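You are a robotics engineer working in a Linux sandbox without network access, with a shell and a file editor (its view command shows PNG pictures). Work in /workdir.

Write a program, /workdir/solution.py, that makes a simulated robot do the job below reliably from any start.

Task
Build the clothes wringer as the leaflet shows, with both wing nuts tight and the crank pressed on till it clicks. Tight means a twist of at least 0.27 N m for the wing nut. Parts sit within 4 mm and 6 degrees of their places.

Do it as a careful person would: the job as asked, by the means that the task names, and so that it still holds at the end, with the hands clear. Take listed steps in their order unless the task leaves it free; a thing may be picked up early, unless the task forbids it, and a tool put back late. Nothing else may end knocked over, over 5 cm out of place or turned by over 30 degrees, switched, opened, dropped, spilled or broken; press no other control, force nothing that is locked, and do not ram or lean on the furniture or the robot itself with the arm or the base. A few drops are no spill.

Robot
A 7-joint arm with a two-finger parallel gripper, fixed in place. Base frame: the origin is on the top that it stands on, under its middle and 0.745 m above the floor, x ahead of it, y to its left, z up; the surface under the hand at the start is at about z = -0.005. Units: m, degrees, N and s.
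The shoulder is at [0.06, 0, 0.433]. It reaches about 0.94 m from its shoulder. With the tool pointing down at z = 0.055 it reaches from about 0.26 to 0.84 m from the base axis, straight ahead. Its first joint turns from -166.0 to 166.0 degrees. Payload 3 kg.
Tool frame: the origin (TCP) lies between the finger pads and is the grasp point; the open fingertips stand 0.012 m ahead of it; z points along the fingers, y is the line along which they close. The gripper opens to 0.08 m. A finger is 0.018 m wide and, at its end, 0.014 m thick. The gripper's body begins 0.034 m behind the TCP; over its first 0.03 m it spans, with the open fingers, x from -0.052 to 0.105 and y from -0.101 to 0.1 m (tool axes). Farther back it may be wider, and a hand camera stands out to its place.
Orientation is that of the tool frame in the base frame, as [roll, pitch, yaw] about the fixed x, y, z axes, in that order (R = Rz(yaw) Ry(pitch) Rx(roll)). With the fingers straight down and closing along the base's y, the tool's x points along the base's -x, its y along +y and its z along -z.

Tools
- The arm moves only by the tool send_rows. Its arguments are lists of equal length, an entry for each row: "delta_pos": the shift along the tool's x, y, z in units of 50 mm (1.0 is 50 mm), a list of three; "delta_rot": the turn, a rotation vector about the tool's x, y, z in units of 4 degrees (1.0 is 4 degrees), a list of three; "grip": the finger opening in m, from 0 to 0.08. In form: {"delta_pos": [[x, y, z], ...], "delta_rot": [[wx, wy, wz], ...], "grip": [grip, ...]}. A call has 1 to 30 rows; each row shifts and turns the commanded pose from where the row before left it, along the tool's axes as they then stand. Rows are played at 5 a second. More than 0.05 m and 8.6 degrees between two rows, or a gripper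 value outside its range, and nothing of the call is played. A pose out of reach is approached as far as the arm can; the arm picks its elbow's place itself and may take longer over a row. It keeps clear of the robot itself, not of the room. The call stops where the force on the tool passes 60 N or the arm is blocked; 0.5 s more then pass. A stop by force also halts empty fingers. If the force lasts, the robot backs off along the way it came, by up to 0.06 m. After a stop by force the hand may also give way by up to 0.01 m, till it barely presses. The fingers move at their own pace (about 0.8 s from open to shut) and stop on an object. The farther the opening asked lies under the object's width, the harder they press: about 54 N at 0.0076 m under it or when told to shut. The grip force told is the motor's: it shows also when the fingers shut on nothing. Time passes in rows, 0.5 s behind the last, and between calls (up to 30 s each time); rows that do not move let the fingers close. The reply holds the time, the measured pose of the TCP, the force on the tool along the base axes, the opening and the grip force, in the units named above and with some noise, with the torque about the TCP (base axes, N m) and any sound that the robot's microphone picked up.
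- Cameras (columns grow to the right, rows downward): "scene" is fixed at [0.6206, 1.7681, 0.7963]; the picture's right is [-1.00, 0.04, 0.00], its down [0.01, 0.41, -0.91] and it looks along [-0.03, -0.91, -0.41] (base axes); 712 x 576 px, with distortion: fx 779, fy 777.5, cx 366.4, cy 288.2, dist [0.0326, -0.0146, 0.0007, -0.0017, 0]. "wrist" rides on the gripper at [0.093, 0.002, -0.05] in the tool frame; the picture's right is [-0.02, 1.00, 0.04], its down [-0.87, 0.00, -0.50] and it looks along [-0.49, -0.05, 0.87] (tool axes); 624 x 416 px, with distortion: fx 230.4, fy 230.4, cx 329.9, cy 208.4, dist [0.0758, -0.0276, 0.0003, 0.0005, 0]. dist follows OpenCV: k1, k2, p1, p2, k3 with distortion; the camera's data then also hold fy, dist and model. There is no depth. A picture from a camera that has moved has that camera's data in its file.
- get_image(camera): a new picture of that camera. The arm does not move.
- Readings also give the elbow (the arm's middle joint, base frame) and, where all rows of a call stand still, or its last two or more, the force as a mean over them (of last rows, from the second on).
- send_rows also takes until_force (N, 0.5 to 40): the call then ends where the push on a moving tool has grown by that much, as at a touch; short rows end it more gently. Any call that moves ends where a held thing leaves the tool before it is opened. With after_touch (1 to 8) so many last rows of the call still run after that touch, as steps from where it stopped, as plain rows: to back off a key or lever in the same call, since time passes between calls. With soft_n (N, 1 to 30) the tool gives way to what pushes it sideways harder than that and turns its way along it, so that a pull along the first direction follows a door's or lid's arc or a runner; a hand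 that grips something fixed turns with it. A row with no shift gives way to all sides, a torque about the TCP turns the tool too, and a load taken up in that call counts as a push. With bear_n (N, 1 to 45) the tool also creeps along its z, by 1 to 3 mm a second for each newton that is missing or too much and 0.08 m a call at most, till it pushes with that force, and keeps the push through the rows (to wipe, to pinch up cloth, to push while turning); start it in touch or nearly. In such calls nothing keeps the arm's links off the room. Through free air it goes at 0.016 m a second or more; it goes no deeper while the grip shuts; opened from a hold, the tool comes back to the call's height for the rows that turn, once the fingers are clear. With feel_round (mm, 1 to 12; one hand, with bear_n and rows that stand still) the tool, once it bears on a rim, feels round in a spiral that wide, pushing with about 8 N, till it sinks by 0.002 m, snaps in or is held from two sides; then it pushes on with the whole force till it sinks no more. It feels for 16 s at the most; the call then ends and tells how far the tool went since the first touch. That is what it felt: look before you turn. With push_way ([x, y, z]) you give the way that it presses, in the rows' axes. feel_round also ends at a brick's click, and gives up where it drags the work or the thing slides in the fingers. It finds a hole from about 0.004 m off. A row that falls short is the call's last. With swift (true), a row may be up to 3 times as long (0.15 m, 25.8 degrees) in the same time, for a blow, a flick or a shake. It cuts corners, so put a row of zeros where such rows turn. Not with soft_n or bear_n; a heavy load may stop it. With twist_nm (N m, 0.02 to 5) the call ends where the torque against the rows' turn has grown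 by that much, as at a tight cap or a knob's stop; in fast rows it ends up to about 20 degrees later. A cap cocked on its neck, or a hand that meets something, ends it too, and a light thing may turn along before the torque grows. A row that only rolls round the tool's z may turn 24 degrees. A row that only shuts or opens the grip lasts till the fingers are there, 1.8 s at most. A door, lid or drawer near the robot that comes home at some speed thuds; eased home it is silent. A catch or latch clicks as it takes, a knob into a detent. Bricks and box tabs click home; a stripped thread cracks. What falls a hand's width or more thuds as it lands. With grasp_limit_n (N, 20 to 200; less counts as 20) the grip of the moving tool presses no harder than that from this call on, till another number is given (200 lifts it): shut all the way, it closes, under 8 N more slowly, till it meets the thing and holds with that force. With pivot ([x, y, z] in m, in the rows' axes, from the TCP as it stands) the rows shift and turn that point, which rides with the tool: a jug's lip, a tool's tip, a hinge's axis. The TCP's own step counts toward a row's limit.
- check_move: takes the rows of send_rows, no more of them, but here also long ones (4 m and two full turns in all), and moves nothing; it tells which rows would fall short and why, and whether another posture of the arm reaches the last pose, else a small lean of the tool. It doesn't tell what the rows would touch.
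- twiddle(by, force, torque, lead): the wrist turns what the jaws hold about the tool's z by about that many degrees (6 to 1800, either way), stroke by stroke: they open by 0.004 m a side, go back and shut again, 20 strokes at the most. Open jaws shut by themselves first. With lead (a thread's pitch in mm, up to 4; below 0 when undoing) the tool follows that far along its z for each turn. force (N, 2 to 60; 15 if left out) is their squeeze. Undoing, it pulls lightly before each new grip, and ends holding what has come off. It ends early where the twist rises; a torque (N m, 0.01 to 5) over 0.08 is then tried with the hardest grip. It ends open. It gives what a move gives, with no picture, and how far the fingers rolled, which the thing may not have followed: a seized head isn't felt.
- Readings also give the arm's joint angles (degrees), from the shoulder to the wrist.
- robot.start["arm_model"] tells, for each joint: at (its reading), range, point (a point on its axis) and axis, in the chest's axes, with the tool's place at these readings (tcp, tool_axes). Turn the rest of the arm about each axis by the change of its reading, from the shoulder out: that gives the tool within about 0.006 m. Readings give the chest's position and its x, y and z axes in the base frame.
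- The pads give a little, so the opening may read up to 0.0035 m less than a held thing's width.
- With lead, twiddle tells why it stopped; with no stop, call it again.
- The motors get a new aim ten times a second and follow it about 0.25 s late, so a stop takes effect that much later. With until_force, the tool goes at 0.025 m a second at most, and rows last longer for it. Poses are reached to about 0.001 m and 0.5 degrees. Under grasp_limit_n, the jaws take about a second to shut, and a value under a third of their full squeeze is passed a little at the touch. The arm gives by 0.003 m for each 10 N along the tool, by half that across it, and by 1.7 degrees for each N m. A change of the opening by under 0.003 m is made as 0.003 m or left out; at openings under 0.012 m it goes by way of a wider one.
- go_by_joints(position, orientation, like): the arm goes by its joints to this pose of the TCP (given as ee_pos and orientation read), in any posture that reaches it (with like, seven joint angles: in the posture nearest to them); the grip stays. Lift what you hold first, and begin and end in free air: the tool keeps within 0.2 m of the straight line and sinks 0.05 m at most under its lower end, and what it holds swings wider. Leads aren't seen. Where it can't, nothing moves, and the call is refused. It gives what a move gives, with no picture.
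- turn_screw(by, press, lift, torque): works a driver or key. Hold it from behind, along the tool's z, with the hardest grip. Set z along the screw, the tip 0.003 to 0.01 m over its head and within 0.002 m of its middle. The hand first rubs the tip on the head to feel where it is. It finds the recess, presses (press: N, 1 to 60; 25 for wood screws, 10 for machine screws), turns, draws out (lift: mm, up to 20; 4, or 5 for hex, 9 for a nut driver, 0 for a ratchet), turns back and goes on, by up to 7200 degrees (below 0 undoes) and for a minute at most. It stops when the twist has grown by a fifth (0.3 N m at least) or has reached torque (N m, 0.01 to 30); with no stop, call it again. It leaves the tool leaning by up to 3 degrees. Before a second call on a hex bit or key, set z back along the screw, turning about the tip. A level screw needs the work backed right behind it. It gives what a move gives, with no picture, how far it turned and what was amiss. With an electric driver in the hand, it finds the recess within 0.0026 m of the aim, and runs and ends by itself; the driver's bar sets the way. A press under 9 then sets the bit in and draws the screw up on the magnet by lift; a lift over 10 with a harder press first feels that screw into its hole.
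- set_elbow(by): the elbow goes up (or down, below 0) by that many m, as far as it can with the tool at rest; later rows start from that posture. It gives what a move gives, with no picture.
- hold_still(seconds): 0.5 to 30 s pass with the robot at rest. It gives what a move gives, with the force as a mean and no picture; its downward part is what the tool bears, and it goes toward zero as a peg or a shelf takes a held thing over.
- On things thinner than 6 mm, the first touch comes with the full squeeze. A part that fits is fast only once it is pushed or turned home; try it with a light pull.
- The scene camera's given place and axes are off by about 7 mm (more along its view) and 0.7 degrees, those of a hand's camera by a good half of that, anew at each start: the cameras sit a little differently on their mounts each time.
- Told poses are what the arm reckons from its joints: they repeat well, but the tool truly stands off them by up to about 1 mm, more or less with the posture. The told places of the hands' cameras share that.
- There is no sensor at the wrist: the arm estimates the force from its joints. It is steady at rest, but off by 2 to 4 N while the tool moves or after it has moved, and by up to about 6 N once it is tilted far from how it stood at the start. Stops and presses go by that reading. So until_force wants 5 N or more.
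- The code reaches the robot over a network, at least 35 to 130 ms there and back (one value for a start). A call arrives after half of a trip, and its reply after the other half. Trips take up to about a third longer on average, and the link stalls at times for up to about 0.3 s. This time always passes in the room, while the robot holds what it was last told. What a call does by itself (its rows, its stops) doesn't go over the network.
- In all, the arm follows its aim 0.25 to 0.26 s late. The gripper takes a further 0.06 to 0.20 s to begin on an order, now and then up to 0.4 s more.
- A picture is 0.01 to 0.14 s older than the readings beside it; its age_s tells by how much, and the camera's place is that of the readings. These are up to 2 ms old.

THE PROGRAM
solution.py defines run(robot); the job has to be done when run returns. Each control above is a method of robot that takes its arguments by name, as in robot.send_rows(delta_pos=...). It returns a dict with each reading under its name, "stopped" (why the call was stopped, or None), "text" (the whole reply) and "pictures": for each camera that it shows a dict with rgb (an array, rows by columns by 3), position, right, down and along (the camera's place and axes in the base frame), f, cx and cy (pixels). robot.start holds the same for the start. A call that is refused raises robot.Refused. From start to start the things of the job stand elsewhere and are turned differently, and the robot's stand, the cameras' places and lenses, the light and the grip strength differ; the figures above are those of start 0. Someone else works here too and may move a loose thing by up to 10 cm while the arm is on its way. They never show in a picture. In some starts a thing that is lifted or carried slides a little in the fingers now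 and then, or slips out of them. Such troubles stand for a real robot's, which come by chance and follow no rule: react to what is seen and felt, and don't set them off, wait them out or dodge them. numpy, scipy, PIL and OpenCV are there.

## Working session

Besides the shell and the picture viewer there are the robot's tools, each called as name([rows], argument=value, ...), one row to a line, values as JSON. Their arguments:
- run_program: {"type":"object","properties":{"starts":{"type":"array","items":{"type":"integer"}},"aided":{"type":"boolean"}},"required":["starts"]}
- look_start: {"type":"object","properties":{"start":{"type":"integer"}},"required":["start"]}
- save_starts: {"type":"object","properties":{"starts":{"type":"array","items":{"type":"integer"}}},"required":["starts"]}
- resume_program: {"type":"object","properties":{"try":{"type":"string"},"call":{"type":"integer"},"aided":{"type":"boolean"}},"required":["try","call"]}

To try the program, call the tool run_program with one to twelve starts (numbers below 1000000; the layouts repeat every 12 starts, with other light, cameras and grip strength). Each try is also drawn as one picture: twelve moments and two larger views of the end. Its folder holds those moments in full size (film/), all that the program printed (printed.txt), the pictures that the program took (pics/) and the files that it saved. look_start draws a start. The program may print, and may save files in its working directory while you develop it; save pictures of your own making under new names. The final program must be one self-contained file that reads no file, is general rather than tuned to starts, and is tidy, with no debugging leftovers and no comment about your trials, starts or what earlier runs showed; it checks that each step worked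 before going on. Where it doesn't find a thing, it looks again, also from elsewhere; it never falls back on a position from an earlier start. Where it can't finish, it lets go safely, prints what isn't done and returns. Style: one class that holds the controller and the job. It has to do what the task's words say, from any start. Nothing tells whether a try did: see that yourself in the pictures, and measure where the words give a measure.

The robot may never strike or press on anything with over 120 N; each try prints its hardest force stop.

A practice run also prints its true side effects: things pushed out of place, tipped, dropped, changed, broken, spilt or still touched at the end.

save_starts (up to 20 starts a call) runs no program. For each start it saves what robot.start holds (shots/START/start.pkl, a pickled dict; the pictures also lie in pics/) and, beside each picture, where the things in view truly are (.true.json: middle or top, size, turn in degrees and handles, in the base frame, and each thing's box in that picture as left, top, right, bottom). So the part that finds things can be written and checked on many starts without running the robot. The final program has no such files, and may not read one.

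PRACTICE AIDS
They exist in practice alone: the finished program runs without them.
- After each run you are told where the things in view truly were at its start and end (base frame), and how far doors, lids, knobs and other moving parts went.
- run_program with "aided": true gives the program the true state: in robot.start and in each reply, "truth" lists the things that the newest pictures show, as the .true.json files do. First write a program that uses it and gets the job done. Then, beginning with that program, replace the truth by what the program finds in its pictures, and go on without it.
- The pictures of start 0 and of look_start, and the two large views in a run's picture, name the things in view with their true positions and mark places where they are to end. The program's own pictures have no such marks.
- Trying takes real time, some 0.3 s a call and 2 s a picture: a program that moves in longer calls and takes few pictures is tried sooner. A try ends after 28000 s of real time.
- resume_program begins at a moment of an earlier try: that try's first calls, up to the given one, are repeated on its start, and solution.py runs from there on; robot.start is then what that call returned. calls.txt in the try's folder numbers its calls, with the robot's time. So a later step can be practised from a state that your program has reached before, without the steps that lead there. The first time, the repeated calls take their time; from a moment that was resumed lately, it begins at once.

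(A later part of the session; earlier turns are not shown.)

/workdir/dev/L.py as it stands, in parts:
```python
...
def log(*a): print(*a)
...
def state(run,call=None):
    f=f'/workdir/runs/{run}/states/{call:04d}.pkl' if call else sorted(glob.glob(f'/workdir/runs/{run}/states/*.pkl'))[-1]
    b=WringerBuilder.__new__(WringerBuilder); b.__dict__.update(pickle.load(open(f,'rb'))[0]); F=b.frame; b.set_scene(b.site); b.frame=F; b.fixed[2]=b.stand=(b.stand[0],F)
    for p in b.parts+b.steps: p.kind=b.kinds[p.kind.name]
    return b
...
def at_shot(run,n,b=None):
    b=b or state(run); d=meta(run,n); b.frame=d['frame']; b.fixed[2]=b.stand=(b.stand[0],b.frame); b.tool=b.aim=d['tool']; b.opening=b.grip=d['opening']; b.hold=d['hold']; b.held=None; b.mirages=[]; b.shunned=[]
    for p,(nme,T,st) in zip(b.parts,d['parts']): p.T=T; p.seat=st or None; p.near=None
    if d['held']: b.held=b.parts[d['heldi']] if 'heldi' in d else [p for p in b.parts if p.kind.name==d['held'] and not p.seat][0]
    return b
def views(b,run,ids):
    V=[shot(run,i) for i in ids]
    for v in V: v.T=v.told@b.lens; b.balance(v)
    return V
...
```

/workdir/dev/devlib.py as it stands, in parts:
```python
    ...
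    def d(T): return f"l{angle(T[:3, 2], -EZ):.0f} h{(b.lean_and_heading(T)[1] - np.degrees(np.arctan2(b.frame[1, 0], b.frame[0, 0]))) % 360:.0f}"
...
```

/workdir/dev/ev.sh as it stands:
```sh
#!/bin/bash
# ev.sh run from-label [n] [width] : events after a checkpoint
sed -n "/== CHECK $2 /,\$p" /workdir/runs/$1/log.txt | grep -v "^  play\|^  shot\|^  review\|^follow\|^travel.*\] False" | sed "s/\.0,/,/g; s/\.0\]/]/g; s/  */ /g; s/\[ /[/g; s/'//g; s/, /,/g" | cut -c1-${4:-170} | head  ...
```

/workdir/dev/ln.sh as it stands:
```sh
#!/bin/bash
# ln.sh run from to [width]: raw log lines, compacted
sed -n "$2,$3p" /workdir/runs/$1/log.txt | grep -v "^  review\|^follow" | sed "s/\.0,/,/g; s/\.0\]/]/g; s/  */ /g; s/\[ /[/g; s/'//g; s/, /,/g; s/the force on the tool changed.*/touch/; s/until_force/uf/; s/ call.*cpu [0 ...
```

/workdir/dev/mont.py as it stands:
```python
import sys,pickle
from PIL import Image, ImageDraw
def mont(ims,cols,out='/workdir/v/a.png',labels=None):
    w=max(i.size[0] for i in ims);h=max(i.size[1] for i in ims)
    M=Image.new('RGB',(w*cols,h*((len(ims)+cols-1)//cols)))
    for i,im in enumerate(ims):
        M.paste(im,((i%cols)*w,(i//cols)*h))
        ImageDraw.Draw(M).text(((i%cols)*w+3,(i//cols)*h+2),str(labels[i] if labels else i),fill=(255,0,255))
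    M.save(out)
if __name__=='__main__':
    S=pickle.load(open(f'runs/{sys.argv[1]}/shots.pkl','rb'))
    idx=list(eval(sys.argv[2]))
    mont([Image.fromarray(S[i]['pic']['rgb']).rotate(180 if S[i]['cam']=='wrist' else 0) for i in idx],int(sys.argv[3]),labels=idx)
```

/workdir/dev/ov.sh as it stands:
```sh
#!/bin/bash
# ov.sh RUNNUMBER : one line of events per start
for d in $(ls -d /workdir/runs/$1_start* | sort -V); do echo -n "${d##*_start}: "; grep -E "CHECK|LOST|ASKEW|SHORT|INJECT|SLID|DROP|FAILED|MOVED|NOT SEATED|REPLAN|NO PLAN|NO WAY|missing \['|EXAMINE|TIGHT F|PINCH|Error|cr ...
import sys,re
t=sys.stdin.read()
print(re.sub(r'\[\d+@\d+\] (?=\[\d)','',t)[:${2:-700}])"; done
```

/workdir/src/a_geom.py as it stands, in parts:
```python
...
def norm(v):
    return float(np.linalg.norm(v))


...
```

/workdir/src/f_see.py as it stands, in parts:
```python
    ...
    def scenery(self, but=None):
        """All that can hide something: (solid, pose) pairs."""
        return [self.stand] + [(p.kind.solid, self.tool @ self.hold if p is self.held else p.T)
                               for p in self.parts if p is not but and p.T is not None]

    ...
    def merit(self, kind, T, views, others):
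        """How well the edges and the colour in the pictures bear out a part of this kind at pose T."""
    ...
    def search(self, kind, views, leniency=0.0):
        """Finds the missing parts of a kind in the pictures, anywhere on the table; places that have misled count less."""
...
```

run_program(starts=[24,25,26,27,28,29,30,31,32,33,34,35], aided=true)

```text
start 24: the program ran to its end; ended at 1647 s after 847 calls; force stops 0; side effects: none; picture: runs/030_start24/film.png
truly, at the start (base frame, m): drip pan middle [0.707, 0.144, 0.015], turned 120.0 degrees; drive roller middle [0.678, -0.04, 0.027], turned -55.0 degrees; top roller middle [0.73, -0.097, 0.027], turned -55.0 degrees; top bar middle [0.868, -0.186, 0.017], turned 43.0 degrees; feed shelf middle [0.58, 0.323, 0.016], turned -60.0 degrees; bearing fork middle [0.291, 0.291, 0.035], turned -57.0 degrees; pressure block middle [0.302, 0.205, 0.011], turned 31.0 degrees; coil spring middle [0.249, 0.446, 0.005], turned 77.0 degrees; cloth guide middle [0.535, 0.442, 0.016], turned 93.0 degrees; steel washer middle [0.375, 0.459, 0.014], turned -73.0 degrees; bearing fork middle [0.237, 0.334, 0.035], turned -123.0 degrees; pressure block middle [0.353, 0.33, 0.017], turned 44.0 degrees; coil spring middle [0.303, 0.425, 0.015], turned -110.0 degrees; cloth guide middle [0.415, 0.338, 0.016], turned 105.0 degrees; steel washer middle [0.439, 0.496, 0.014], turned -51.0 degrees; wringer crank middle [0.538, 0.262, 0.014], turned -54.0 degrees
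truly, at the end (base frame, m): drip pan middle [0.52, 0.088, 0.026], turned 125.0 degrees; drive roller middle [0.515, 0.094, 0.064], turned 35.0 degrees; top roller middle [0.52, 0.085, 0.101], turned 35.0 degrees; top bar middle [0.52, 0.088, 0.158], turned 125.0 degrees; feed shelf middle [0.562, 0.119, 0.074], turned -55.0 degrees; bearing fork middle [0.46, 0.172, 0.077], turned 125.0 degrees; pressure block middle [0.579, 0.003, 0.12], turned -55.0 degrees; coil spring middle [0.46, 0.173, 0.133], turned 57.0 degrees; cloth guide middle [0.525, 0.173, 0.09], turned 46.0 degrees; steel washer middle [0.478, 0.185, 0.157], turned 104.0 degrees; bearing fork middle [0.578, 0.003, 0.077], turned 125.0 degrees; pressure block middle [0.46, 0.172, 0.12], turned -55.0 degrees; cloth guide middle [0.601, 0.064, 0.09], turned 86.0 degrees; steel washer middle [0.562, -0.008, 0.157], turned 149.0 degrees; wringer crank middle [0.432, 0.213, 0.046], turned 33.0 degrees; wing nut middle [0.561, -0.008, 0.169], turned -50.0 degrees

start 25: the program ran to its end; ended at 849 s after 447 calls; force stops 0; side effects: none; picture: runs/030_start25/film.png
truly, at the start (base frame, m): drip pan middle [0.791, 0.096, 0.017], turned 123.0 degrees; drive roller middle [0.809, -0.142, 0.029], turned -49.0 degrees; top roller middle [0.753, -0.093, 0.029], turned -49.0 degrees; top bar middle [0.884, -0.198, 0.028], turned -148.0 degrees; feed shelf middle [0.609, 0.25, 0.019], turned -68.0 degrees; bearing fork middle [0.351, 0.233, 0.036], turned -90.0 degrees; pressure block middle [0.437, 0.164, 0.019], turned 44.0 degrees; coil spring middle [0.346, 0.379, 0.008], turned 106.0 degrees; cloth guide middle [0.483, 0.279, 0.018], turned 167.0 degrees; steel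 washer middle [0.41, 0.352, 0.016], turned 131.0 degrees; bearing fork middle [0.57, 0.385, 0.027], turned 77.0 degrees; pressure block middle [0.46, 0.231, 0.019], turned 0.0 degrees; coil spring middle [0.326, 0.418, 0.008], turned 64.0 degrees; cloth guide middle [0.641, 0.315, 0.007], turned -51.0 degrees; steel washer middle [0.461, 0.401, 0.016], turned -35.0 degrees; wringer crank middle [0.566, 0.184, 0.016], turned 18.0 degrees
truly, at the end (base frame, m): drip pan middle [0.585, 0.014, 0.028], turned -49.0 degrees; drive roller middle [0.578, 0.021, 0.064], turned 41.0 degrees; top roller middle [0.586, 0.014, 0.101], turned 42.0 degrees; top bar middle [0.753, -0.099, 0.039], turned -105.0 degrees; feed shelf middle [0.609, 0.25, 0.019], turned -68.0 degrees; bearing fork middle [0.651, -0.062, 0.077], turned -49.0 degrees; pressure block middle [0.651, -0.062, 0.119], turned 131.0 degrees; coil spring middle [0.652, -0.062, 0.131], turned 17.0 degrees; cloth guide middle [0.483, 0.279, 0.018], turned 167.0 degrees; steel washer middle [0.41, 0.352, 0.016], turned 131.0 degrees; bearing fork middle [0.519, 0.089, 0.077], turned 131.0 degrees; pressure block middle [0.519, 0.089, 0.119], turned -49.0 degrees; coil spring middle [0.519, 0.089, 0.131], turned 53.0 degrees; cloth guide middle [0.641, 0.315, 0.007], turned -51.0 degrees; steel washer middle [0.461, 0.402, 0.016], turned -35.0 degrees; wringer crank middle [0.566, 0.184, 0.016], turned 18.0 degrees
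FAILED 9 bar

start 26: the program ran to its end; ended at 1293 s after 667 calls; force stops 0; side effects: none; picture: runs/030_start26/film.png
truly, at the start (base frame, m): drip pan middle [0.697, 0.041, 0.012], turned -57.0 degrees; drive roller middle [0.723, -0.204, 0.024], turned -57.0 degrees; top roller middle [0.673, -0.144, 0.024], turned -57.0 degrees; top bar middle [0.782, -0.35, 0.012], turned 33.0 degrees; feed shelf middle [0.583, 0.218, 0.013], turned -57.0 degrees; bearing fork middle [0.453, 0.283, 0.032], turned 17.0 degrees; pressure block middle [0.392, 0.217, 0.014], turned 90.0 degrees; coil spring middle [0.342, 0.333, 0.012], turned -67.0 degrees; cloth guide middle [0.44, 0.184, 0.013], turned -38.0 degrees; steel washer middle [0.383, 0.368, 0.01], turned -39.0 degrees; bearing fork middle [0.218, 0.208, 0.003], turned 82.0 degrees; pressure block middle [0.308, 0.199, 0.014], turned 63.0 degrees; coil spring middle [0.283, 0.316, 0.012], turned -168.0 degrees; cloth guide middle [0.532, 0.359, 0.013], turned -2.0 degrees; steel washer middle [0.45, 0.412, 0.01], turned 147.0 degrees; wringer crank middle [0.633, 0.269, 0.006], turned 114.0 degrees
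truly, at the end (base frame, m): drip pan middle [0.52, -0.006, 0.023], turned -58.0 degrees; drive roller middle [0.514, 0.002, 0.061], turned 32.0 degrees; top roller middle [0.519, -0.007, 0.099], turned -148.0 degrees; top bar middle [0.519, -0.007, 0.157], turned 122.0 degrees; feed shelf middle [0.587, 0.22, 0.013], turned -58.0 degrees; bearing fork middle [0.575, -0.095, 0.074], turned 122.0 degrees; pressure block middle [0.462, 0.082, 0.117], turned 122.0 degrees; coil spring middle [0.463, 0.082, 0.131], turned -79.0 degrees; cloth guide middle [0.441, 0.186, 0.013], turned -44.0 degrees; steel washer middle [0.48, 0.093, 0.155], turned -65.0 degrees; bearing fork middle [0.463, 0.082, 0.074], turned 122.0 degrees; pressure block middle [0.575, -0.094, 0.117], turned 122.0 degrees; cloth guide middle [0.537, 0.361, 0.013], turned -2.0 degrees; steel washer middle [0.696, -0.023, 0.003], turned 57.0 degrees; wringer crank middle [0.636, 0.271, 0.006], turned 119.0 degrees; wing nut middle [0.353, 0.174, 0.008], turned -146.0 degrees
FAILED 11 washer

start 27: the program ran to its end; ended at 1013 s after 517 calls; force stops 0; side effects: none; picture: runs/030_start27/film.png
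truly, at the start (base frame, m): drip pan middle [0.624, 0.22, 0.011], turned -44.0 degrees; drive roller middle [0.71, -0.005, 0.024], turned 137.0 degrees; top roller middle [0.647, 0.04, 0.024], turned 137.0 degrees; top bar middle [0.868, -0.047, 0.015], turned -124.0 degrees; feed shelf middle [0.469, 0.383, 0.013], turned -32.0 degrees; bearing fork middle [0.328, 0.325, 0.031], turned 83.0 degrees; pressure block middle [0.227, 0.255, 0.013], turned 176.0 degrees; coil spring middle [0.179, 0.47, 0.001], turned -172.0 degrees; cloth guide middle [0.151, 0.297, 0.012], turned -6.0 degrees; steel washer middle [0.24, 0.461, 0.01], turned -51.0 degrees; bearing fork middle [0.303, 0.265, 0.031], turned -58.0 degrees; pressure block middle [0.368, 0.376, 0.013], turned 48.0 degrees; coil spring middle [0.131, 0.454, 0.001], turned 1.0 degrees; cloth guide middle [0.166, 0.341, 0.012], turned 123.0 degrees; steel washer middle [0.296, 0.52, 0.01], turned -59.0 degrees; wringer crank middle [0.464, 0.293, 0.01], turned 54.0 degrees
truly, at the end (base frame, m): drip pan middle [0.461, 0.132, 0.023], turned -43.0 degrees; drive roller middle [0.455, 0.139, 0.06], turned 48.0 degrees; top roller middle [0.461, 0.132, 0.098], turned 47.0 degrees; top bar middle [0.46, 0.132, 0.156], turned -43.0 degrees; feed shelf middle [0.469, 0.383, 0.013], turned -32.0 degrees; bearing fork middle [0.385, 0.203, 0.074], turned -43.0 degrees; cloth guide middle [0.151, 0.297, 0.012], turned -6.0 degrees; steel washer middle [0.476, 0.308, 0.019], turned -155.0 degrees; bearing fork middle [0.538, 0.062, 0.074], turned -43.0 degrees; pressure block middle [0.385, 0.203, 0.117], turned -43.0 degrees; steel washer middle [0.399, 0.219, 0.155], turned -95.0 degrees; wringer crank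 middle [0.464, 0.293, 0.01], turned 54.0 degrees; wing nut middle [0.42, 0.48, 0.001], turned -41.0 degrees; wing nut middle [0.268, 0.395, 0.008], turned 112.0 degrees; wringer frame middle [0.471, 0.143, 0.085], turned 137.0 degrees; grey work board middle [0.504, 0.179, 0.005], turned 137.0 degrees
FAILED 11 washer

start 28: the program ran to its end; ended at 775 s after 408 calls; force stops 0; side effects: none; picture: runs/030_start28/film.png
truly, at the start (base frame, m): drip pan middle [0.624, 0.358, 0.011], turned -34.0 degrees; drive roller middle [0.744, 0.156, 0.024], turned -35.0 degrees; top roller middle [0.673, 0.193, 0.024], turned -35.0 degrees; top bar middle [0.866, 0.082, 0.017], turned 63.0 degrees; feed shelf middle [0.424, 0.504, 0.013], turned 148.0 degrees; bearing fork middle [0.19, 0.342, 0.032], turned -45.0 degrees; pressure block middle [0.313, 0.453, 0.013], turned 85.0 degrees; coil spring middle [0.125, 0.531, 0.001], turned 87.0 degrees; cloth guide middle [0.328, 0.509, 0.012], turned 125.0 degrees; steel washer middle [0.203, 0.573, 0.01], turned 146.0 degrees; bearing fork middle [0.201, 0.417, 0.032], turned 38.0 degrees; pressure block middle [0.374, 0.608, 0.013], turned -74.0 degrees; coil spring middle [0.174, 0.527, 0.011], turned -114.0 degrees; cloth guide middle [0.241, 0.392, 0.012], turned 71.0 degrees; steel washer middle [0.249, 0.642, 0.01], turned 143.0 degrees; wringer crank middle [0.388, 0.459, 0.034], turned 145.0 degrees
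truly, at the end (base frame, m): drip pan middle [0.472, 0.263, 0.023], turned -35.0 degrees; drive roller middle [0.463, 0.268, 0.062], turned 55.0 degrees; top roller middle [0.471, 0.263, 0.101], turned 55.0 degrees; top bar middle [0.866, 0.082, 0.017], turned 63.0 degrees; feed shelf middle [0.424, 0.504, 0.013], turned 148.0 degrees; bearing fork middle [0.56, 0.2, 0.076], turned -35.0 degrees; pressure block middle [0.559, 0.2, 0.12], turned -35.0 degrees; coil spring middle [0.348, 0.499, 0.008], turned 32.0 degrees; cloth guide middle [0.327, 0.51, 0.012], turned 127.0 degrees; steel washer middle [0.203, 0.573, 0.01], turned 146.0 degrees; bearing fork middle [0.384, 0.323, 0.076], turned 145.0 degrees; pressure block middle [0.384, 0.323, 0.12], turned 145.0 degrees; coil spring middle [0.383, 0.324, 0.134], turned -67.0 degrees; cloth guide middle [0.241, 0.392, 0.012], turned 71.0 degrees; steel washer middle [0.249, 0.642, 0.01], turned 143.0 degrees; wringer crank middle [0.388, 0.459, 0.034], turned 145.0 degrees
FAILED 8 spring

start 29: the program ran to its end; ended at 229 s after 116 calls; force stops 0; side effects: none; picture: runs/030_start29/film.png
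truly, at the start (base frame, m): drip pan middle [0.746, 0.126, 0.016], turned -56.0 degrees; drive roller middle [0.788, -0.122, 0.028], turned -52.0 degrees; top roller middle [0.734, -0.067, 0.028], turned 128.0 degrees; top bar middle [0.805, -0.209, 0.027], turned 47.0 degrees; feed shelf middle [0.618, 0.288, 0.017], turned 144.0 degrees; bearing fork middle [0.497, 0.283, 0.035], turned 16.0 degrees; pressure block middle [0.405, 0.2, 0.018], turned 76.0 degrees; coil spring middle [0.305, 0.45, 0.007], turned 22.0 degrees; cloth guide middle [0.498, 0.374, 0.017], turned 35.0 degrees; steel washer middle [0.418, 0.404, 0.015], turned 113.0 degrees; bearing fork middle [0.417, 0.319, 0.035], turned -66.0 degrees; pressure block middle [0.576, 0.386, 0.018], turned 170.0 degrees; coil spring middle [0.333, 0.408, 0.007], turned -94.0 degrees; cloth guide middle [0.332, 0.23, 0.017], turned 146.0 degrees; steel washer middle [0.474, 0.453, 0.015], turned -47.0 degrees; wringer crank middle [0.595, 0.225, 0.015], turned 151.0 degrees
truly, at the end (base frame, m): drip pan middle [0.7, 0.091, 0.016], turned -55.0 degrees; drive roller middle [0.788, -0.122, 0.028], turned -52.0 degrees; top roller middle [0.734, -0.067, 0.028], turned 128.0 degrees; top bar middle [0.805, -0.209, 0.027], turned 47.0 degrees; feed shelf middle [0.618, 0.288, 0.017], turned 144.0 degrees; bearing fork middle [0.497, 0.283, 0.035], turned 16.0 degrees; pressure block middle [0.405, 0.2, 0.018], turned 76.0 degrees; coil spring middle [0.305, 0.45, 0.007], turned 22.0 degrees; cloth guide middle [0.498, 0.374, 0.017], turned 35.0 degrees; steel washer middle [0.418, 0.404, 0.015], turned 113.0 degrees; bearing fork middle [0.417, 0.319, 0.035], turned -66.0 degrees; pressure block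 middle [0.576, 0.386, 0.018], turned 170.0 degrees; coil spring middle [0.333, 0.408, 0.007], turned -94.0 degrees; cloth guide middle [0.332, 0.23, 0.017], turned 146.0 degrees; steel washer middle [0.474, 0.453, 0.015], turned -47.0 degrees; wringer crank middle [0.595, 0.225, 0.015], turned 151.0 degrees
FAILED 0 pan

start 30: the program ran to its end; ended at 286 s after 155 calls; force stops 0; side effects: none; picture: runs/030_start30/film.png
truly, at the start (base frame, m): drip pan middle [0.614, 0.277, 0.019], turned -30.0 degrees; drive roller middle [0.741, 0.07, 0.032], turned -33.0 degrees; top roller middle [0.671, 0.105, 0.032], turned -33.0 degrees; top bar middle [0.821, -0.038, 0.029], turned -105.0 degrees; feed shelf middle [0.421, 0.393, 0.021], turned -32.0 degrees; bearing fork middle [0.272, 0.286, 0.039], turned 98.0 degrees; pressure block middle [0.332, 0.557, 0.016], turned 179.0 degrees; coil spring middle [0.127, 0.451, 0.009], turned 1.0 degrees; cloth guide middle [0.205, 0.344, 0.02], turned 125.0 degrees; steel washer middle [0.203, 0.466, 0.018], turned -11.0 degrees; bearing fork middle [0.3, 0.332, 0.039], turned 71.0 degrees; pressure block middle [0.204, 0.238, 0.021], turned -110.0 degrees; coil spring middle [0.067, 0.343, 0.009], turned 157.0 degrees; cloth guide middle [0.29, 0.478, 0.02], turned 31.0 degrees; steel washer middle [0.241, 0.529, 0.018], turned 147.0 degrees; wringer crank middle [0.178, 0.545, 0.013], turned -170.0 degrees
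truly, at the end (base frame, m): drip pan middle [0.49, 0.197, 0.078], turned -32.0 degrees; drive roller middle [0.741, 0.07, 0.032], turned -33.0 degrees; top roller middle [0.671, 0.105, 0.032], turned -33.0 degrees; top bar middle [0.821, -0.038, 0.029], turned -105.0 degrees; feed shelf middle [0.421, 0.393, 0.021], turned -32.0 degrees; bearing fork middle [0.272, 0.286, 0.039], turned 98.0 degrees; pressure block middle [0.332, 0.557, 0.016], turned 179.0 degrees; coil spring middle [0.127, 0.451, 0.009], turned 1.0 degrees; cloth guide middle [0.205, 0.344, 0.02], turned 125.0 degrees; steel washer middle [0.203, 0.466, 0.018], turned -11.0 degrees; bearing fork middle [0.3, 0.332, 0.039], turned 71.0 degrees; pressure block middle [0.204, 0.238, 0.021], turned -110.0 degrees; coil spring middle [0.067, 0.343, 0.009], turned 157.0 degrees; cloth guide middle [0.29, 0.478, 0.02], turned 31.0 degrees; steel washer middle [0.241, 0.529, 0.018], turned 147.0 degrees; wringer crank middle [0.178, 0.545, 0.013], turned -170.0 degrees
FAILED 0 pan

start 31: the program ran to its end; ended at 1545 s after 808 calls; force stops 0; side effects: none; picture: runs/030_start31/film.png
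truly, at the start (base frame, m): drip pan middle [0.501, -0.464, 0.017], turned -94.0 degrees; drive roller middle [0.365, -0.639, 0.029], turned 81.0 degrees; top roller middle [0.368, -0.564, 0.029], turned 81.0 degrees; top bar middle [0.279, -0.807, 0.018], turned 40.0 degrees; feed shelf middle [0.526, -0.255, 0.019], turned -98.0 degrees; bearing fork middle [0.253, -0.09, 0.01], turned 92.0 degrees; pressure block middle [0.438, -0.126, 0.019], turned 131.0 degrees; coil spring middle [0.399, 0.035, 0.008], turned -90.0 degrees; cloth guide middle [0.295, -0.139, 0.018], turned 64.0 degrees; steel washer middle [0.491, -0.02, 0.016], turned -113.0 degrees; bearing fork middle [0.33, -0.135, 0.037], turned 111.0 degrees; pressure block middle [0.43, -0.051, 0.019], turned -6.0 degrees; coil spring middle [0.479, 0.057, 0.008], turned -19.0 degrees; cloth guide middle [0.373, 0.013, 0.018], turned -91.0 degrees; steel washer middle [0.562, -0.031, 0.016], turned 75.0 degrees; wringer crank middle [0.604, -0.245, 0.012], turned 80.0 degrees
truly, at the end (base frame, m): drip pan middle [0.345, -0.368, 0.029], turned -99.0 degrees; drive roller middle [0.346, -0.359, 0.065], turned -10.0 degrees; top roller middle [0.343, -0.368, 0.101], turned -9.0 degrees; top bar middle [0.344, -0.368, 0.156], turned -100.0 degrees; feed shelf middle [0.475, -0.323, 0.011], turned -101.0 degrees; bearing fork middle [0.328, -0.466, 0.077], turned -99.0 degrees; pressure block middle [0.36, -0.269, 0.119], turned 81.0 degrees; coil spring middle [0.36, -0.269, 0.132], turned -123.0 degrees; cloth guide middle [0.295, -0.139, 0.018], turned 64.0 degrees; steel washer middle [0.38, -0.272, 0.155], turned -137.0 degrees; bearing fork middle [0.36, -0.269, 0.077], turned 81.0 degrees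; pressure block middle [0.328, -0.465, 0.119], turned 81.0 degrees; coil spring middle [0.328, -0.466, 0.132], turned -55.0 degrees; cloth guide middle [0.374, 0.013, 0.018], turned -91.0 degrees; steel washer middle [0.307, -0.463, 0.155], turned -121.0 degrees; wringer crank middle [0.604, -0.245, 0.012], turned 80.0 degrees
FAILED 14 shelf

start 32: the program ran to its end; ended at 1542 s after 788 calls; force stops 0; side effects: none; picture: runs/030_start32/film.png
truly, at the start (base frame, m): drip pan middle [0.71, 0.178, 0.014], turned 134.0 degrees; drive roller middle [0.755, -0.067, 0.026], turned 130.0 degrees; top roller middle [0.699, -0.015, 0.026], turned 130.0 degrees; top bar middle [0.901, -0.091, 0.022], turned 25.0 degrees; feed shelf middle [0.587, 0.323, 0.015], turned 129.0 degrees; bearing fork middle [0.284, 0.328, 0.033], turned -8.0 degrees; pressure block middle [0.322, 0.22, 0.015], turned -176.0 degrees; coil spring middle [0.327, 0.418, 0.014], turned -29.0 degrees; cloth guide middle [0.567, 0.42, 0.005], turned 69.0 degrees; steel washer middle [0.364, 0.445, 0.012], turned 130.0 degrees; bearing fork middle [0.383, 0.259, 0.033], turned 106.0 degrees; pressure block middle [0.444, 0.339, 0.015], turned 156.0 degrees; coil spring middle [0.266, 0.469, 0.004], turned 166.0 degrees; cloth guide middle [0.432, 0.444, 0.015], turned -35.0 degrees; steel washer middle [0.417, 0.493, 0.012], turned -40.0 degrees; wringer crank middle [0.506, 0.298, 0.035], turned 130.0 degrees
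truly, at the end (base frame, m): drip pan middle [0.533, 0.099, 0.025], turned 130.0 degrees; drive roller middle [0.528, 0.102, 0.061], turned 40.0 degrees; top roller middle [0.535, 0.096, 0.098], turned -140.0 degrees; top bar middle [0.533, 0.098, 0.154], turned 130.0 degrees; feed shelf middle [0.573, 0.13, 0.071], turned 130.0 degrees; bearing fork middle [0.598, 0.019, 0.074], turned -50.0 degrees; pressure block middle [0.598, 0.019, 0.116], turned -50.0 degrees; coil spring middle [0.598, 0.019, 0.129], turned -53.0 degrees; cloth guide middle [0.53, 0.181, 0.087], turned 70.0 degrees; steel washer middle [0.582, 0.006, 0.153], turned -133.0 degrees; bearing fork middle [0.468, 0.175, 0.074], turned 130.0 degrees; pressure block middle [0.468, 0.175, 0.116], turned 130.0 degrees; coil spring middle [0.467, 0.175, 0.129], turned 142.0 degrees; cloth guide middle [0.614, 0.08, 0.087], turned -43.0 degrees; steel washer middle [0.483, 0.189, 0.153], turned 51.0 degrees; wringer crank middle [0.437, 0.211, 0.044], turned -140.0 degrees

start 33: the program ran to its end; ended at 1532 s after 821 calls; force stops 0; side effects: wr guide0 on the floor; picture: runs/030_start33/film.png
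truly, at the start (base frame, m): drip pan middle [0.636, 0.405, 0.02], turned -33.0 degrees; drive roller middle [0.759, 0.176, 0.033], turned -33.0 degrees; top roller middle [0.686, 0.211, 0.033], turned 147.0 degrees; top bar middle [0.877, 0.068, 0.024], turned -69.0 degrees; feed shelf middle [0.446, 0.498, 0.022], turned -36.0 degrees; bearing fork middle [0.279, 0.471, 0.04], turned 154.0 degrees; pressure block middle [0.335, 0.427, 0.022], turned -93.0 degrees; coil spring middle [0.151, 0.484, 0.02], turned 63.0 degrees; cloth guide middle [0.355, 0.654, 0.011], turned 150.0 degrees; steel washer middle [0.211, 0.56, 0.019], turned 147.0 degrees; bearing fork middle [0.121, 0.403, 0.04], turned -83.0 degrees; pressure block middle [0.227, 0.365, 0.022], turned -29.0 degrees; coil spring middle [0.163, 0.513, 0.02], turned -41.0 degrees; cloth guide middle [0.293, 0.365, 0.021], turned -175.0 degrees; steel washer middle [0.248, 0.624, 0.019], turned 169.0 degrees; wringer crank middle [0.398, 0.459, 0.042], turned 147.0 degrees
truly, at the end (base frame, m): drip pan middle [0.486, 0.269, 0.032], turned -33.0 degrees; drive roller middle [0.48, 0.274, 0.07], turned 57.0 degrees; top roller middle [0.487, 0.268, 0.108], turned -123.0 degrees; top bar middle [0.487, 0.267, 0.166], turned 147.0 degrees; feed shelf middle [0.517, 0.313, 0.08], turned -33.0 degrees; bearing fork middle [0.577, 0.212, 0.083], turned 147.0 degrees; pressure block middle [0.399, 0.325, 0.127], turned -33.0 degrees; steel washer middle [0.564, 0.193, 0.165], turned -125.0 degrees; bearing fork middle [0.4, 0.325, 0.083], turned 147.0 degrees; pressure block middle [0.576, 0.211, 0.127], turned -33.0 degrees; cloth guide middle [0.459, 0.351, 0.096], turned 154.0 degrees; steel washer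 middle [0.41, 0.342, 0.165], turned 80.0 degrees; wringer crank middle [0.398, 0.458, 0.042], turned 147.0 degrees; wing nut middle [0.41, 0.343, 0.177], turned 158.0 degrees; wing nut middle [0.565, 0.193, 0.177], turned -30.0 degrees; wringer frame middle [0.495, 0.28, 0.095], turned 147.0 degrees
FAILED 16 guide

start 34: the program ran to its end; ended at 1816 s after 949 calls; force stops 0; side effects: none; picture: runs/030_start34/film.png
truly, at the start (base frame, m): drip pan middle [0.685, 0.152, 0.014], turned -45.0 degrees; drive roller middle [0.748, -0.07, 0.026], turned -47.0 degrees; top roller middle [0.69, -0.021, 0.026], turned -47.0 degrees; top bar middle [0.834, -0.2, 0.019], turned 167.0 degrees; feed shelf middle [0.54, 0.324, 0.015], turned -47.0 degrees; bearing fork middle [0.465, 0.44, 0.033], turned 76.0 degrees; pressure block middle [0.37, 0.404, 0.015], turned -70.0 degrees; coil spring middle [0.148, 0.377, 0.004], turned 17.0 degrees; cloth guide middle [0.423, 0.387, 0.014], turned 53.0 degrees; steel washer middle [0.33, 0.425, 0.012], turned 133.0 degrees; bearing fork middle [0.211, 0.285, 0.033], turned -50.0 degrees; pressure block middle [0.317, 0.301, 0.015], turned -151.0 degrees; coil spring middle [0.243, 0.468, 0.004], turned -148.0 degrees; cloth guide middle [0.402, 0.321, 0.014], turned 97.0 degrees; steel washer middle [0.38, 0.473, 0.012], turned 153.0 degrees; wringer crank middle [0.487, 0.253, 0.012], turned 60.0 degrees
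truly, at the end (base frame, m): drip pan middle [0.517, 0.084, 0.025], turned -48.0 degrees; drive roller middle [0.512, 0.089, 0.062], turned 43.0 degrees; top roller middle [0.517, 0.082, 0.099], turned 43.0 degrees; top bar middle [0.516, 0.085, 0.155], turned -47.0 degrees; feed shelf middle [0.555, 0.118, 0.072], turned -48.0 degrees; bearing fork middle [0.586, 0.008, 0.075], turned 133.0 degrees; pressure block middle [0.448, 0.158, 0.117], turned 133.0 degrees; cloth guide middle [0.51, 0.167, 0.087], turned 44.0 degrees; steel washer middle [0.57, -0.005, 0.154], turned 39.0 degrees; bearing fork middle [0.448, 0.158, 0.075], turned -47.0 degrees; pressure block middle [0.586, 0.008, 0.117], turned 133.0 degrees; coil spring middle [0.448, 0.159, 0.13], turned -161.0 degrees; cloth guide middle [0.6, 0.07, 0.087], turned 107.0 degrees; steel washer middle [0.463, 0.173, 0.154], turned -117.0 degrees; wringer crank middle [0.415, 0.195, 0.044], turned 42.0 degrees; wing nut middle [0.463, 0.173, 0.166], turned 173.0 degrees

start 35: the program ran to its end; ended at 1831 s after 975 calls; force stops 1, the hardest at 80 N; side effects: none; picture: runs/030_start35/film.png
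truly, at the start (base frame, m): drip pan middle [0.691, 0.351, 0.017], turned -18.0 degrees; drive roller middle [0.796, 0.12, 0.029], turned -35.0 degrees; top roller middle [0.728, 0.155, 0.029], turned -35.0 degrees; top bar middle [0.887, 0.004, 0.021], turned -133.0 degrees; feed shelf middle [0.504, 0.447, 0.019], turned -40.0 degrees; bearing fork middle [0.322, 0.477, 0.037], turned 162.0 degrees; pressure block middle [0.201, 0.309, 0.013], turned -90.0 degrees; coil spring middle [0.223, 0.502, 0.008], turned 10.0 degrees; cloth guide middle [0.337, 0.313, 0.018], turned 137.0 degrees; steel washer middle [0.285, 0.513, 0.016], turned 156.0 degrees; bearing fork middle [0.358, 0.402, 0.037], turned -73.0 degrees; pressure block middle [0.45, 0.576, 0.01], turned -88.0 degrees; coil spring middle [0.187, 0.523, 0.008], turned -81.0 degrees; cloth guide middle [0.388, 0.449, 0.018], turned 70.0 degrees; steel washer middle [0.324, 0.577, 0.016], turned 151.0 degrees; wringer crank middle [0.555, 0.484, 0.014], turned -26.0 degrees
truly, at the end (base frame, m): drip pan middle [0.536, 0.219, 0.028], turned 146.0 degrees; drive roller middle [0.53, 0.225, 0.065], turned 55.0 degrees; top roller middle [0.537, 0.219, 0.102], turned 55.0 degrees; top bar middle [0.536, 0.22, 0.159], turned 145.0 degrees; feed shelf middle [0.567, 0.262, 0.075], turned -35.0 degrees; bearing fork middle [0.454, 0.278, 0.078], turned -35.0 degrees; pressure block middle [0.453, 0.278, 0.12], turned 146.0 degrees; coil spring middle [0.621, 0.162, 0.134], turned -72.0 degrees; cloth guide middle [0.621, 0.225, 0.091], turned 92.0 degrees; steel washer middle [0.608, 0.145, 0.157], turned 122.0 degrees; bearing fork middle [0.621, 0.161, 0.078], turned -35.0 degrees; pressure block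 middle [0.62, 0.162, 0.12], turned -35.0 degrees; coil spring middle [0.454, 0.279, 0.134], turned -63.0 degrees; cloth guide middle [0.512, 0.3, 0.091], turned 67.0 degrees; steel washer middle [0.464, 0.295, 0.157], turned -109.0 degrees; wringer crank middle [0.413, 0.307, 0.047], turned 54.0 degrees
```

```bash
cd /workdir && bash dev/ov.sh 030 1100
```

```text
24: [0@28] LOST crank [3@100] RFFT [7@192] INJECT [448, 15, 104] DROP-spring [9@248] pinch-bar [10@287] INJECT [379, -166, 104] DROP-washer INJECT [303, -73, 136] DROP-washer SLID RTTT SLID RTTT [11@351] EXAMINE washer 3 SLID RTTT [13@519] EXAMINE nut 3 pinch-nut TF LOST nut [15@705] INJECT [100, -80, 174] DROP-guide [16@745] INJECT [-55, -139, 104] DROP-guide [17@786] SLID RTTT [18@846] 
25: [0@26] INJECT [-39, -162, 185] DROP-pan [1@66] SLID RTTT SLID RTTT [5@154] DROP-block [6@191] INJECT [202, -23, 120] DROP-block [8@249] INJECT [354, -86, 101] DROP-spring [9@288] INJECT [-201, -25, 182] DROP-bar EXAMINE bar 3 NO PLAN bar LOST bar EXAMINE bar 3 NO PLAN bar LOST bar NO PLAN bar EXAMINE bar 3 NO PLAN bar [18@446] 
26: [1@48] INJECT [134, -8, 251] DROP-fork TF TF TF TF EXAMINE fork 3 EXAMINE fork 3 pinch-fork LOST washer LOST spring LOST washer SLID RTTT SLID RTTT RTFF SLID RTTF FRAME MOVED SLID RTTT [2@259] EXAMINE fork 3 pinch-fork LOST nut [4@351] SLID RTTT [5@373] LOST block INJECT [224, -5, 134] DROP-block [6@425] INJECT [197, -103, 197] DROP-block EXAMINE block 3 pinch-block [9@520] pinch-bar INJECT [-293, -41, 82] DROP-bar [10@560] INJECT [313, -131, 137] DROP-washer [11@598] DROP-washer EXAMINE washer 3 NO PLAN washer LOST washer EXAMINE washer 3 NO PLAN washer LOST washer EXAMINE washer 3 NO PLAN washer LOST washer EXAMINE washer 3 NO PLAN washer [18@666] 
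27: [2@75] INJECT [192, -69, 147] DROP-fork [7@194] INJECT [151, -9, 196] DROP-spring LOST spring INJECT [449, -74, 108] DROP-spring [9@287] pinch-bar INJECT [-375, -120, 108] DROP-bar [11@351] INJECT [101, -139, 149] DROP-washer NO PLAN washer LOST washer NO PLAN washer NO PLAN washer NO PLAN washer [18@516] 
28: missing ['washer'] [6@145] LOST block [8@196] INJECT [224, -119, 108] DROP-spring NO PLAN spring EXAMINE spring 3 LOST spring NO PLAN spring TF TF EXAMINE spring 3 pinch-spring LOST spring NO PLAN spring EXAMINE spring 3 LOST spring NO PLAN spring [18@407] 
29: [0@28] TF TF TF [18@115] 
30: [0@28] INJECT [-29, -35, 211] DROP-pan NO PLAN pan NO PLAN pan NO PLAN pan NO PLAN pan [18@154] 
31: [2@68] EXAMINE fork 3 pinch-fork [4@164] INJECT [-191, -68, 211] DROP-top [7@241] INJECT [175, -15, 187] DROP-spring INJECT [143, -2, 196] DROP-spring [9@320] pinch-bar ASKEW-bar [10@392] INJECT [165, -56, 184] DROP-washer [13@568] SLID RTTF [14@686] INJECT [58, -113, 126] DROP-shelf EXAMINE shelf 3 NO PLAN shelf LOST shelf EXAMINE shelf 3 NO PLAN shelf LOST shelf EXAMINE shelf 3 NO PLAN shelf LOST shelf EXAMINE shelf 3 NO PLAN shelf [18@807] 
32: [1@48] INJECT [235, 25, 180] DROP-fork [2@88] SLID RTTF [4@165] SLID [6@203] INJECT [199, -72, 105] DROP-block SLID RTTT [13@466] EXAMINE nut 3 pinch-nut TF EXAMINE nut 3 LOST nut NO PLAN nut [16@668] INJECT [-22, -140, 105] DROP-guide SLID RTTT [17@712] INJECT [179, -21, 105] DROP-crank SLID RTTT [18@787] 
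33: [1@48] INJECT [124, 1, 286] DROP-fork [2@88] EXAMINE fork 3 pinch-fork [4@166] INJECT [-180, -55, 151] DROP-top [9@282] SLID RTTF [13@473] INJECT [314, -62, 70] DROP-nut [16@654] INJECT [220, -205, 119] DROP-guide NO PLAN guide LOST guide NO PLAN guide NO PLAN guide NO PLAN guide [18@820] 
34: [1@49] INJECT [212, -120, 175] DROP-fork INJECT [257, 42, 171] DROP-fork [2@107] EXAMINE fork 3 pinch-fork EXAMINE fork 3 [3@167] RFFT [5@205] LOST nut [6@236] INJECT [70, -140, 106] DROP-block [7@277] INJECT [421, -52, 119] DROP-spring [12@391] EXAMINE nut 3 EXAMINE nut 3 pinch-nut TF EXAMINE nut 3 LOST nut EXAMINE nut 3 pinch-nut DROP-nut EXAMINE nut 3 EXAMINE nut 3 pinch-nut [13@628] EXAMINE nut 3 pinch-nut [15@790] SLID RTTT SLID RTTT SLID RTTT RTFF SLID RTTF SLID RTTF SLID RTTF [16@888] SLID RTTT [18@948] 
35: [1@50] INJECT [325, -98, 141] DROP-fork [2@89] INJECT [7, -139, 141] DROP-fork [5@168] INJECT [266, -249, 102] DROP-block EXAMINE block 3 EXAMINE block 3 pinch-block INJECT [326, 116, 102] DROP-block [6@253] EXAMINE block 3 pinch-block LOST block [9@341] pinch-bar DROP-bar NO PLAN bar NO PLAN bar [11@491] INJECT [246, -124, 102] DROP-washer EXAMINE washer 3 pinch-washer DROP-washer EXAMINE washer 3 pinch-washer EXAMINE washer 3 pinch-washer TF EXAMINE washer 3 pinch-washer [18@974] 
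```

```bash
cd /workdir && bash dev/ev.sh 030_start29 0 24; n=$(grep -n "CHECK 0" runs/030_start29/log.txt | cut -d: -f1); bash dev/ln.sh 030_start29 $n $((n+24))
```

```text
== CHECK 0 call 28 real 393 cpu 70 sim 47.9
plan pan moves 1 cost 6.0 at [-46.7 -186. -2.3] up [0. -0. 1.] l8 h356 > l8 h180 drop 0 w53 G[16.6 0. 21.2] 
inspect pan 0.4 [0.35,0.41] moved [-1.2 4. 0.9] 12.7 TRUE[4.1 -58. -1.4] tilt 0
plan pan moves 1 cost 7.5 at [-42.8 -187.6 -1.5] up [0.1 0.2 1. ] l13 h180 > l0 h180 drop 0 w53 G[31.5 0. 21.3] 
inspect pan 0.28 [0.27,0.26] moved [-5.5 0.6 4.1] 1.3 TRUE[8.1 -54.1 2.8] tilt 0
wider 0.35
plan pan moves 1 cost 6.0 at [-33.2 -178. 13.5] up [0.1 0.1 1. ] l5 h357 > l8 h180 drop 0 w53 G[16.6 0. 21.2] 
inspect pan 0.34 [0.33,0.32] moved [-2.3 10.9 -0.9] 8.6 TRUE[23.4 -55.1 12.9] tilt 0
wider 0.47
plan pan moves 1 cost 6.1 at [-35.8 -184.6 14. ] up [0.1 0.2 1. ] l11 h180 > l8 h180 drop 0 w53 G[16.6 0. 21.2] 
inspect pan 0.32 [0.41,0.24] moved [-5.6 1.2 -1.4] 8.5 TRUE[15.8 -53. 13. ] tilt 0
took pan width 52.7 0.4 [0.1 -0.4 -0.2] 0.1
TAKE FAILED
plan pan moves 1 cost 6.2 at [-31.4 -181. 12.7] up [-0.1 -0. 1. ] l13 h358 > l8 h180 drop 0 w53 G[16.6 0. 21.2] 
inspect pan 0.43 [0.43,0.39] moved [-0.6 5.3 1.4] 5.2 TRUE[20.8 -55.1 14.3] tilt 0
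TAKE FAILED
plan pan moves 1 cost 6.8 at [-26.8 -183.8 14.1] up [-0.1 -0.1 1. ] l7 h359 > l8 h0 drop 0 w53 G[30.6 0. 21.2] 
inspect pan 0.39 [0.36,0.39] moved [-4.2 1.9 -3.9] 7.3 TRUE[24.7 -54.2 10.4] tilt 0
plan pan moves 1 cost 6.3 at [-22.7 -181.7 10.2] up [-0.1 -0. 1. ] l6 h358 > l0 h180 drop 0 w53 G[31.5 0. 21.3] 
inspect pan 0.41 [0.33,0.44] moved [1.6 3.5 2.2] 10.8 TRUE[26.5 -55.7 12.5] tilt 0
plan pan moves 1 cost 6.1 at [-20.9 -185.1 12.4] up [0.1 0.2 1. ] l11 h180 > l8 h180 drop 0 w53 G[16.6 0. 21.2] 
inspect pan 0.36 [0.32,0.37] moved [-5.6 -1.3 2.1] 9.1 TRUE[29.2 -52.1 14.7] tilt 0
plan pan moves 1 cost 5.9 at [-18.4 -179.9 14.4] up [0.1 0. 1. ] l2 h177 > l8 h180 drop 0 w53 G[16.6 0. 21.2] 
inspect pan 0.43 [0.46,0.37] moved [3.6 2.8 -4.4] 12.5 TRUE[29.5 -54.5 9.9] tilt 0
== CHECK 0 sim 47.9
plan pan moves 1 cost 6.0 at [-46.7 -186. -2.3] up [0. -0. 1.] l8 h356 > l8 h180 drop 0 w53 G[16.6 0. 21.2] 
travel [29.7 -190.7 73.6] [220,110] False
 play 29 at [29.9 -191.2 73.3] err [0.3 0.4 -0.3] 0.21 [1.4,-0.8,0] open 0.0651 q [1,54,17,93,-23,36,-94] 
 shot 15 sim 84.5
travel [-30.1 -186.6 50.6] [79,80] False
 play 4 at [-30.1 -186.9 50.4] err [0.2 0.2 -0.2] 0.22 [0.5,-1,0.6] open 0.0651 q [3,58,10,88,-28,33,-92] 
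 shot 16 sim 86.1
inspect pan 0.4 [0.35,0.41] moved [-1.2 4. 0.9] 12.7 TRUE[4.1 -58. -1.4] tilt 0
plan pan moves 1 cost 7.5 at [-42.8 -187.6 -1.5] up [0.1 0.2 1. ] l13 h180 > l0 h180 drop 0 w53 G[31.5 0. 21.3] 
travel [-132.8 -182.4 85. ] [110,110] False
 play 30 at [-132.9 -183. 85.4] err [0.5 0.3 0.3] 0.17 [-0.1,-0.4,-0.2] open 0.059 q [14,64,-14,71,17,47,49] 
 play 1 at [-132.6 -182.6 84.8] err [0. 0.3 -0.3] 0.04 [0.2,-0.3,-0.2] open 0.059 q [14,64,-14,72,17,47,49] 
 shot 17 sim 94.6
travel [-72.8 -174.2 61.1] [91,101] False
 play 3 at [-72.6 -167.1 95.6] err [0.1 0.3 0.2] 0.2 [1.6,-0.8,-0.8] open 0.059 q [18,51,-9,98,26,20,41] 
 play 12 {uf: 10} at [-73.2 -174.9 61. ] err [0.9 0.4 0. ] 0.33 [2.2,-1.2,0.9] open 0.059 q [17,57,-8,93,26,20,41] 
 shot 18 sim 99.1
inspect pan 0.28 [0.27,0.26] moved [-5.5 0.6 4.1] 1.3 TRUE[8.1 -54.1 2.8] tilt 0
wider 0.35
plan pan moves 1 cost 6.0 at [-33.2 -178. 13.5] up [0.1 0.1 1. ] l5 h357 > l8 h180 drop 0 w53 G[16.6 0. 21.2] 
travel [41.5 -183.4 97.9] [150,150] False
```

```bash
cd /workdir && cat > dev/t_conf.py <<'EOF'
from L import *
import re
out=[]
for run in sorted(os.path.basename(d) for p in sys.argv[2:] for d in glob.glob(f'/workdir/runs/{p}')):
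    if not os.path.exists(f'/workdir/runs/{run}/states') : continue
    try: b=state(run)
    except Exception as e: print(run,e); continue
    ids=[]
    for l in open(f'/workdir/runs/{run}/log.txt'):
        if l.startswith('  shot'): ids.append(int(l.split()[1])); n=2
        if l.startswith('EXAMINE'): n=int(l.split()[-1])
        if l.startswith('inspect'):
            m=re.match(r'inspect ([a-z ]+) ([\d.]+)',l); t=re.search(r'TRUE\[(.*?)\]',l); err=norm(np.array(t[1].split(),float)) if t else -1
            try: at_shot(run,ids[-1]+1,b)
            except Exception: continue
            b.held=None; V=views(b,run,ids[-n:]); c=[p for p in b.parts if p.kind.name==m[1] and p.T is not None and not p.seat]
            if not c: continue
            p=min(c,key=lambda p:norm((p.T-V[-1].tool)[:2,3]))
            if norm((p.T-V[-1].tool)[:2,3])>.11 : continue
            mer=b.merit(p.kind,p.T,V,b.scenery(p)); out.append((run,ids[-1],n,m[1],float(m[2]),err,mer,*b.terms))
pickle.dump(out,open(f'/workdir/dev/conf{sys.argv[1]}.pkl','wb'))
EOF
cd dev; (timeout 550 python t_conf.py A '030_*' &  timeout 550 python t_conf.py B '025_*'; wait); cat > e2.py <<'EOF'
import pickle,numpy as np,collections
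R=collections.defaultdict(list)
for f in 'AB':
    for r in pickle.load(open(f'/workdir/dev/conf{f}.pkl','rb')): R[r[3]].append(r)
for k,v in R.items():
    g=np.array([r[6:] for r in v if r[5]<4]); q=lambda a:' '.join(f'{x:.2f}' for x in np.percentile(a,[0,5,50]))
    print(f'{k:12} n{len(g):3} merit {q(g[:,0])} sup {q(g[:,1])} fill {q(g[:,2])} -spill {q(-g[:,3])} BAD', ' | '.join(f'{r[0][1:3]}:{r[0][-2:]}#{r[1]} e{r[5]:.0f} s{r[7]} f{r[8]} p{r[9]}' for r in v if r[5]>=4)[:420])
EOF
python e2.py
```

```text
pan          n 23 merit 0.81 0.82 0.88 sup 0.63 0.64 0.69 fill 0.84 0.85 0.94 -spill -0.52 -0.49 -0.11 BAD 30:29#16 e58 s0.35 f0.01 p0.38 | 30:29#18 e55 s0.35 f0.27 p0.47 | 30:29#20 e61 s0.47 f0.11 p0.37 | 30:29#22 e57 s0.32 f0.14 p0.36 | 30:29#24 e61 s0.43 f0.1 p0.35 | 30:29#26 e60 s0.39 f0.11 p0.4 | 30:29#28 e63 s0.41 f0.12 p0.38 | 30:29#30 e62 s0.36 f0.11 p0.34 | 30:29#32 e63 s0.42 f0.09 p0.34 | 30:29#34 e62 s0.33 f0.09 p0.34 | 30:29#36 e64 s0.43 f0.09 p0.34 | 30:29#38 e66 s0.35 f0.11 p0.33 | 30:29#40 e69 s0.42 f0.09 p
fork         n 70 merit 0.72 0.76 0.83 sup 0.57 0.57 0.63 fill 0.46 0.54 0.81 -spill -0.02 -0.01 -0.00 BAD 30:26#74 e11 s0.59 f0.6 p0.0 | 30:34#43 e6 s0.63 f0.75 p0.0
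drive roller n 21 merit 0.62 0.63 0.73 sup 0.50 0.51 0.56 fill 0.46 0.49 0.69 -spill -0.10 -0.10 -0.01 BAD 
top roller   n 21 merit 0.80 0.81 0.83 sup 0.56 0.57 0.60 fill 0.91 0.92 0.94 -spill -0.05 -0.05 0.00 BAD 
block        n 57 merit 0.01 0.51 0.62 sup 0.02 0.39 0.48 fill 0.00 0.56 0.81 -spill -0.76 -0.54 -0.26 BAD 
spring       n 22 merit 0.13 0.56 0.69 sup 0.09 0.44 0.53 fill 0.61 0.65 0.81 -spill -0.43 -0.34 -0.18 BAD 30:27#68 e5 s0.5 f0.74 p0.15 | 30:28#108 e520 s0.29 f0.2 p0.06 | 30:28#110 e520 s0.27 f0.21 p0.06 | 30:28#113 e519 s0.29 f0.24 p0.11
bar          n 27 merit 0.67 0.73 0.82 sup 0.55 0.55 0.60 fill 0.66 0.74 0.88 -spill -0.30 -0.23 -0.09 BAD 30:24#70 e16 s0.62 f0.95 p0.01 | 30:25#78 e17 s0.58 f0.85 p0.09 | 25:24#64 e12 s0.62 f0.95 p0.01
washer       n 45 merit 0.03 0.69 0.77 sup 0.01 0.61 0.67 fill 0.38 0.46 0.65 -spill -0.45 -0.42 -0.25 BAD 
nut          n107 merit 0.00 0.70 0.81 sup 0.00 0.52 0.60 fill 0.00 0.59 0.86 -spill -0.04 0.00 0.00 BAD 
shelf        n 14 merit 0.75 0.76 0.84 sup 0.63 0.64 0.74 fill 0.19 0.19 0.48 -spill -0.04 -0.03 -0.01 BAD 25:32#165 e221 s0.31 f0.21 p0.02
guide        n 31 merit 0.84 0.88 0.95 sup 0.62 0.66 0.72 fill 0.78 0.84 0.92 -spill -0.04 -0.02 0.00 BAD 
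crank        n 38 merit 0.00 0.61 0.73 sup 0.01 0.51 0.57 fill 0.00 0.74 0.85 -spill -0.77 -0.46 -0.15 BAD 
```

```bash
cd /workdir && for a in "25 9" "26 11" "31 14"; do set -- $a; echo "--- $1"; sed -n "/== CHECK $2 /,\$p" runs/030_start$1/log.txt | grep -v "^  play\|^  review\|^travel\|^follow" | awk '/^  shot/{s=$2; next} {print s, $0}' | sed "s/  */ /g" | cut -c1-150 | sed -n '/DROPPED/,$p' | head -6; done
```

```text
--- 25
80 DROPPED bar 0.0 0.0161
84 SEEK bar 4 []
96 SEEK bar 12 [(np.float64(0.73), array([-202.8, -41. , 29.1]))]
99 EXAMINE bar 3
99 inspect bar 0.59 [0.57, 0.52, 0.54] moved [-0.1 0.2 0.4] 0.7 TRUE[ -7.7 10.4 -15.5] tilt 0
99 NO PLAN bar
--- 26
156 DROPPED washer 0.0 0.0188
160 SEEK washer 4 [(np.float64(0.97), array([-109.7, -143.2, -0.6]))]
163 EXAMINE washer 3
163 inspect washer 0.78 [0.74, 0.68, 0.74] moved [0. 0.1 0.1] 0.0 TRUE[ 0.1 -0.2 -0.2] tilt 0
163 NO PLAN washer
163 LOST washer
--- 31
139 DROPPED shelf 0.0 0.0326
143 SEEK shelf 4 [(np.float64(1.0), array([ 65.3, -121.8, 0.6]))]
146 EXAMINE shelf 3
146 inspect shelf 0.79 [0.77, 0.75, 0.74] moved [ 0. -0. -1.1] 0.8 TRUE[0.6 0.2 0.2] tilt 0
146 NO PLAN shelf
146 LOST shelf
```

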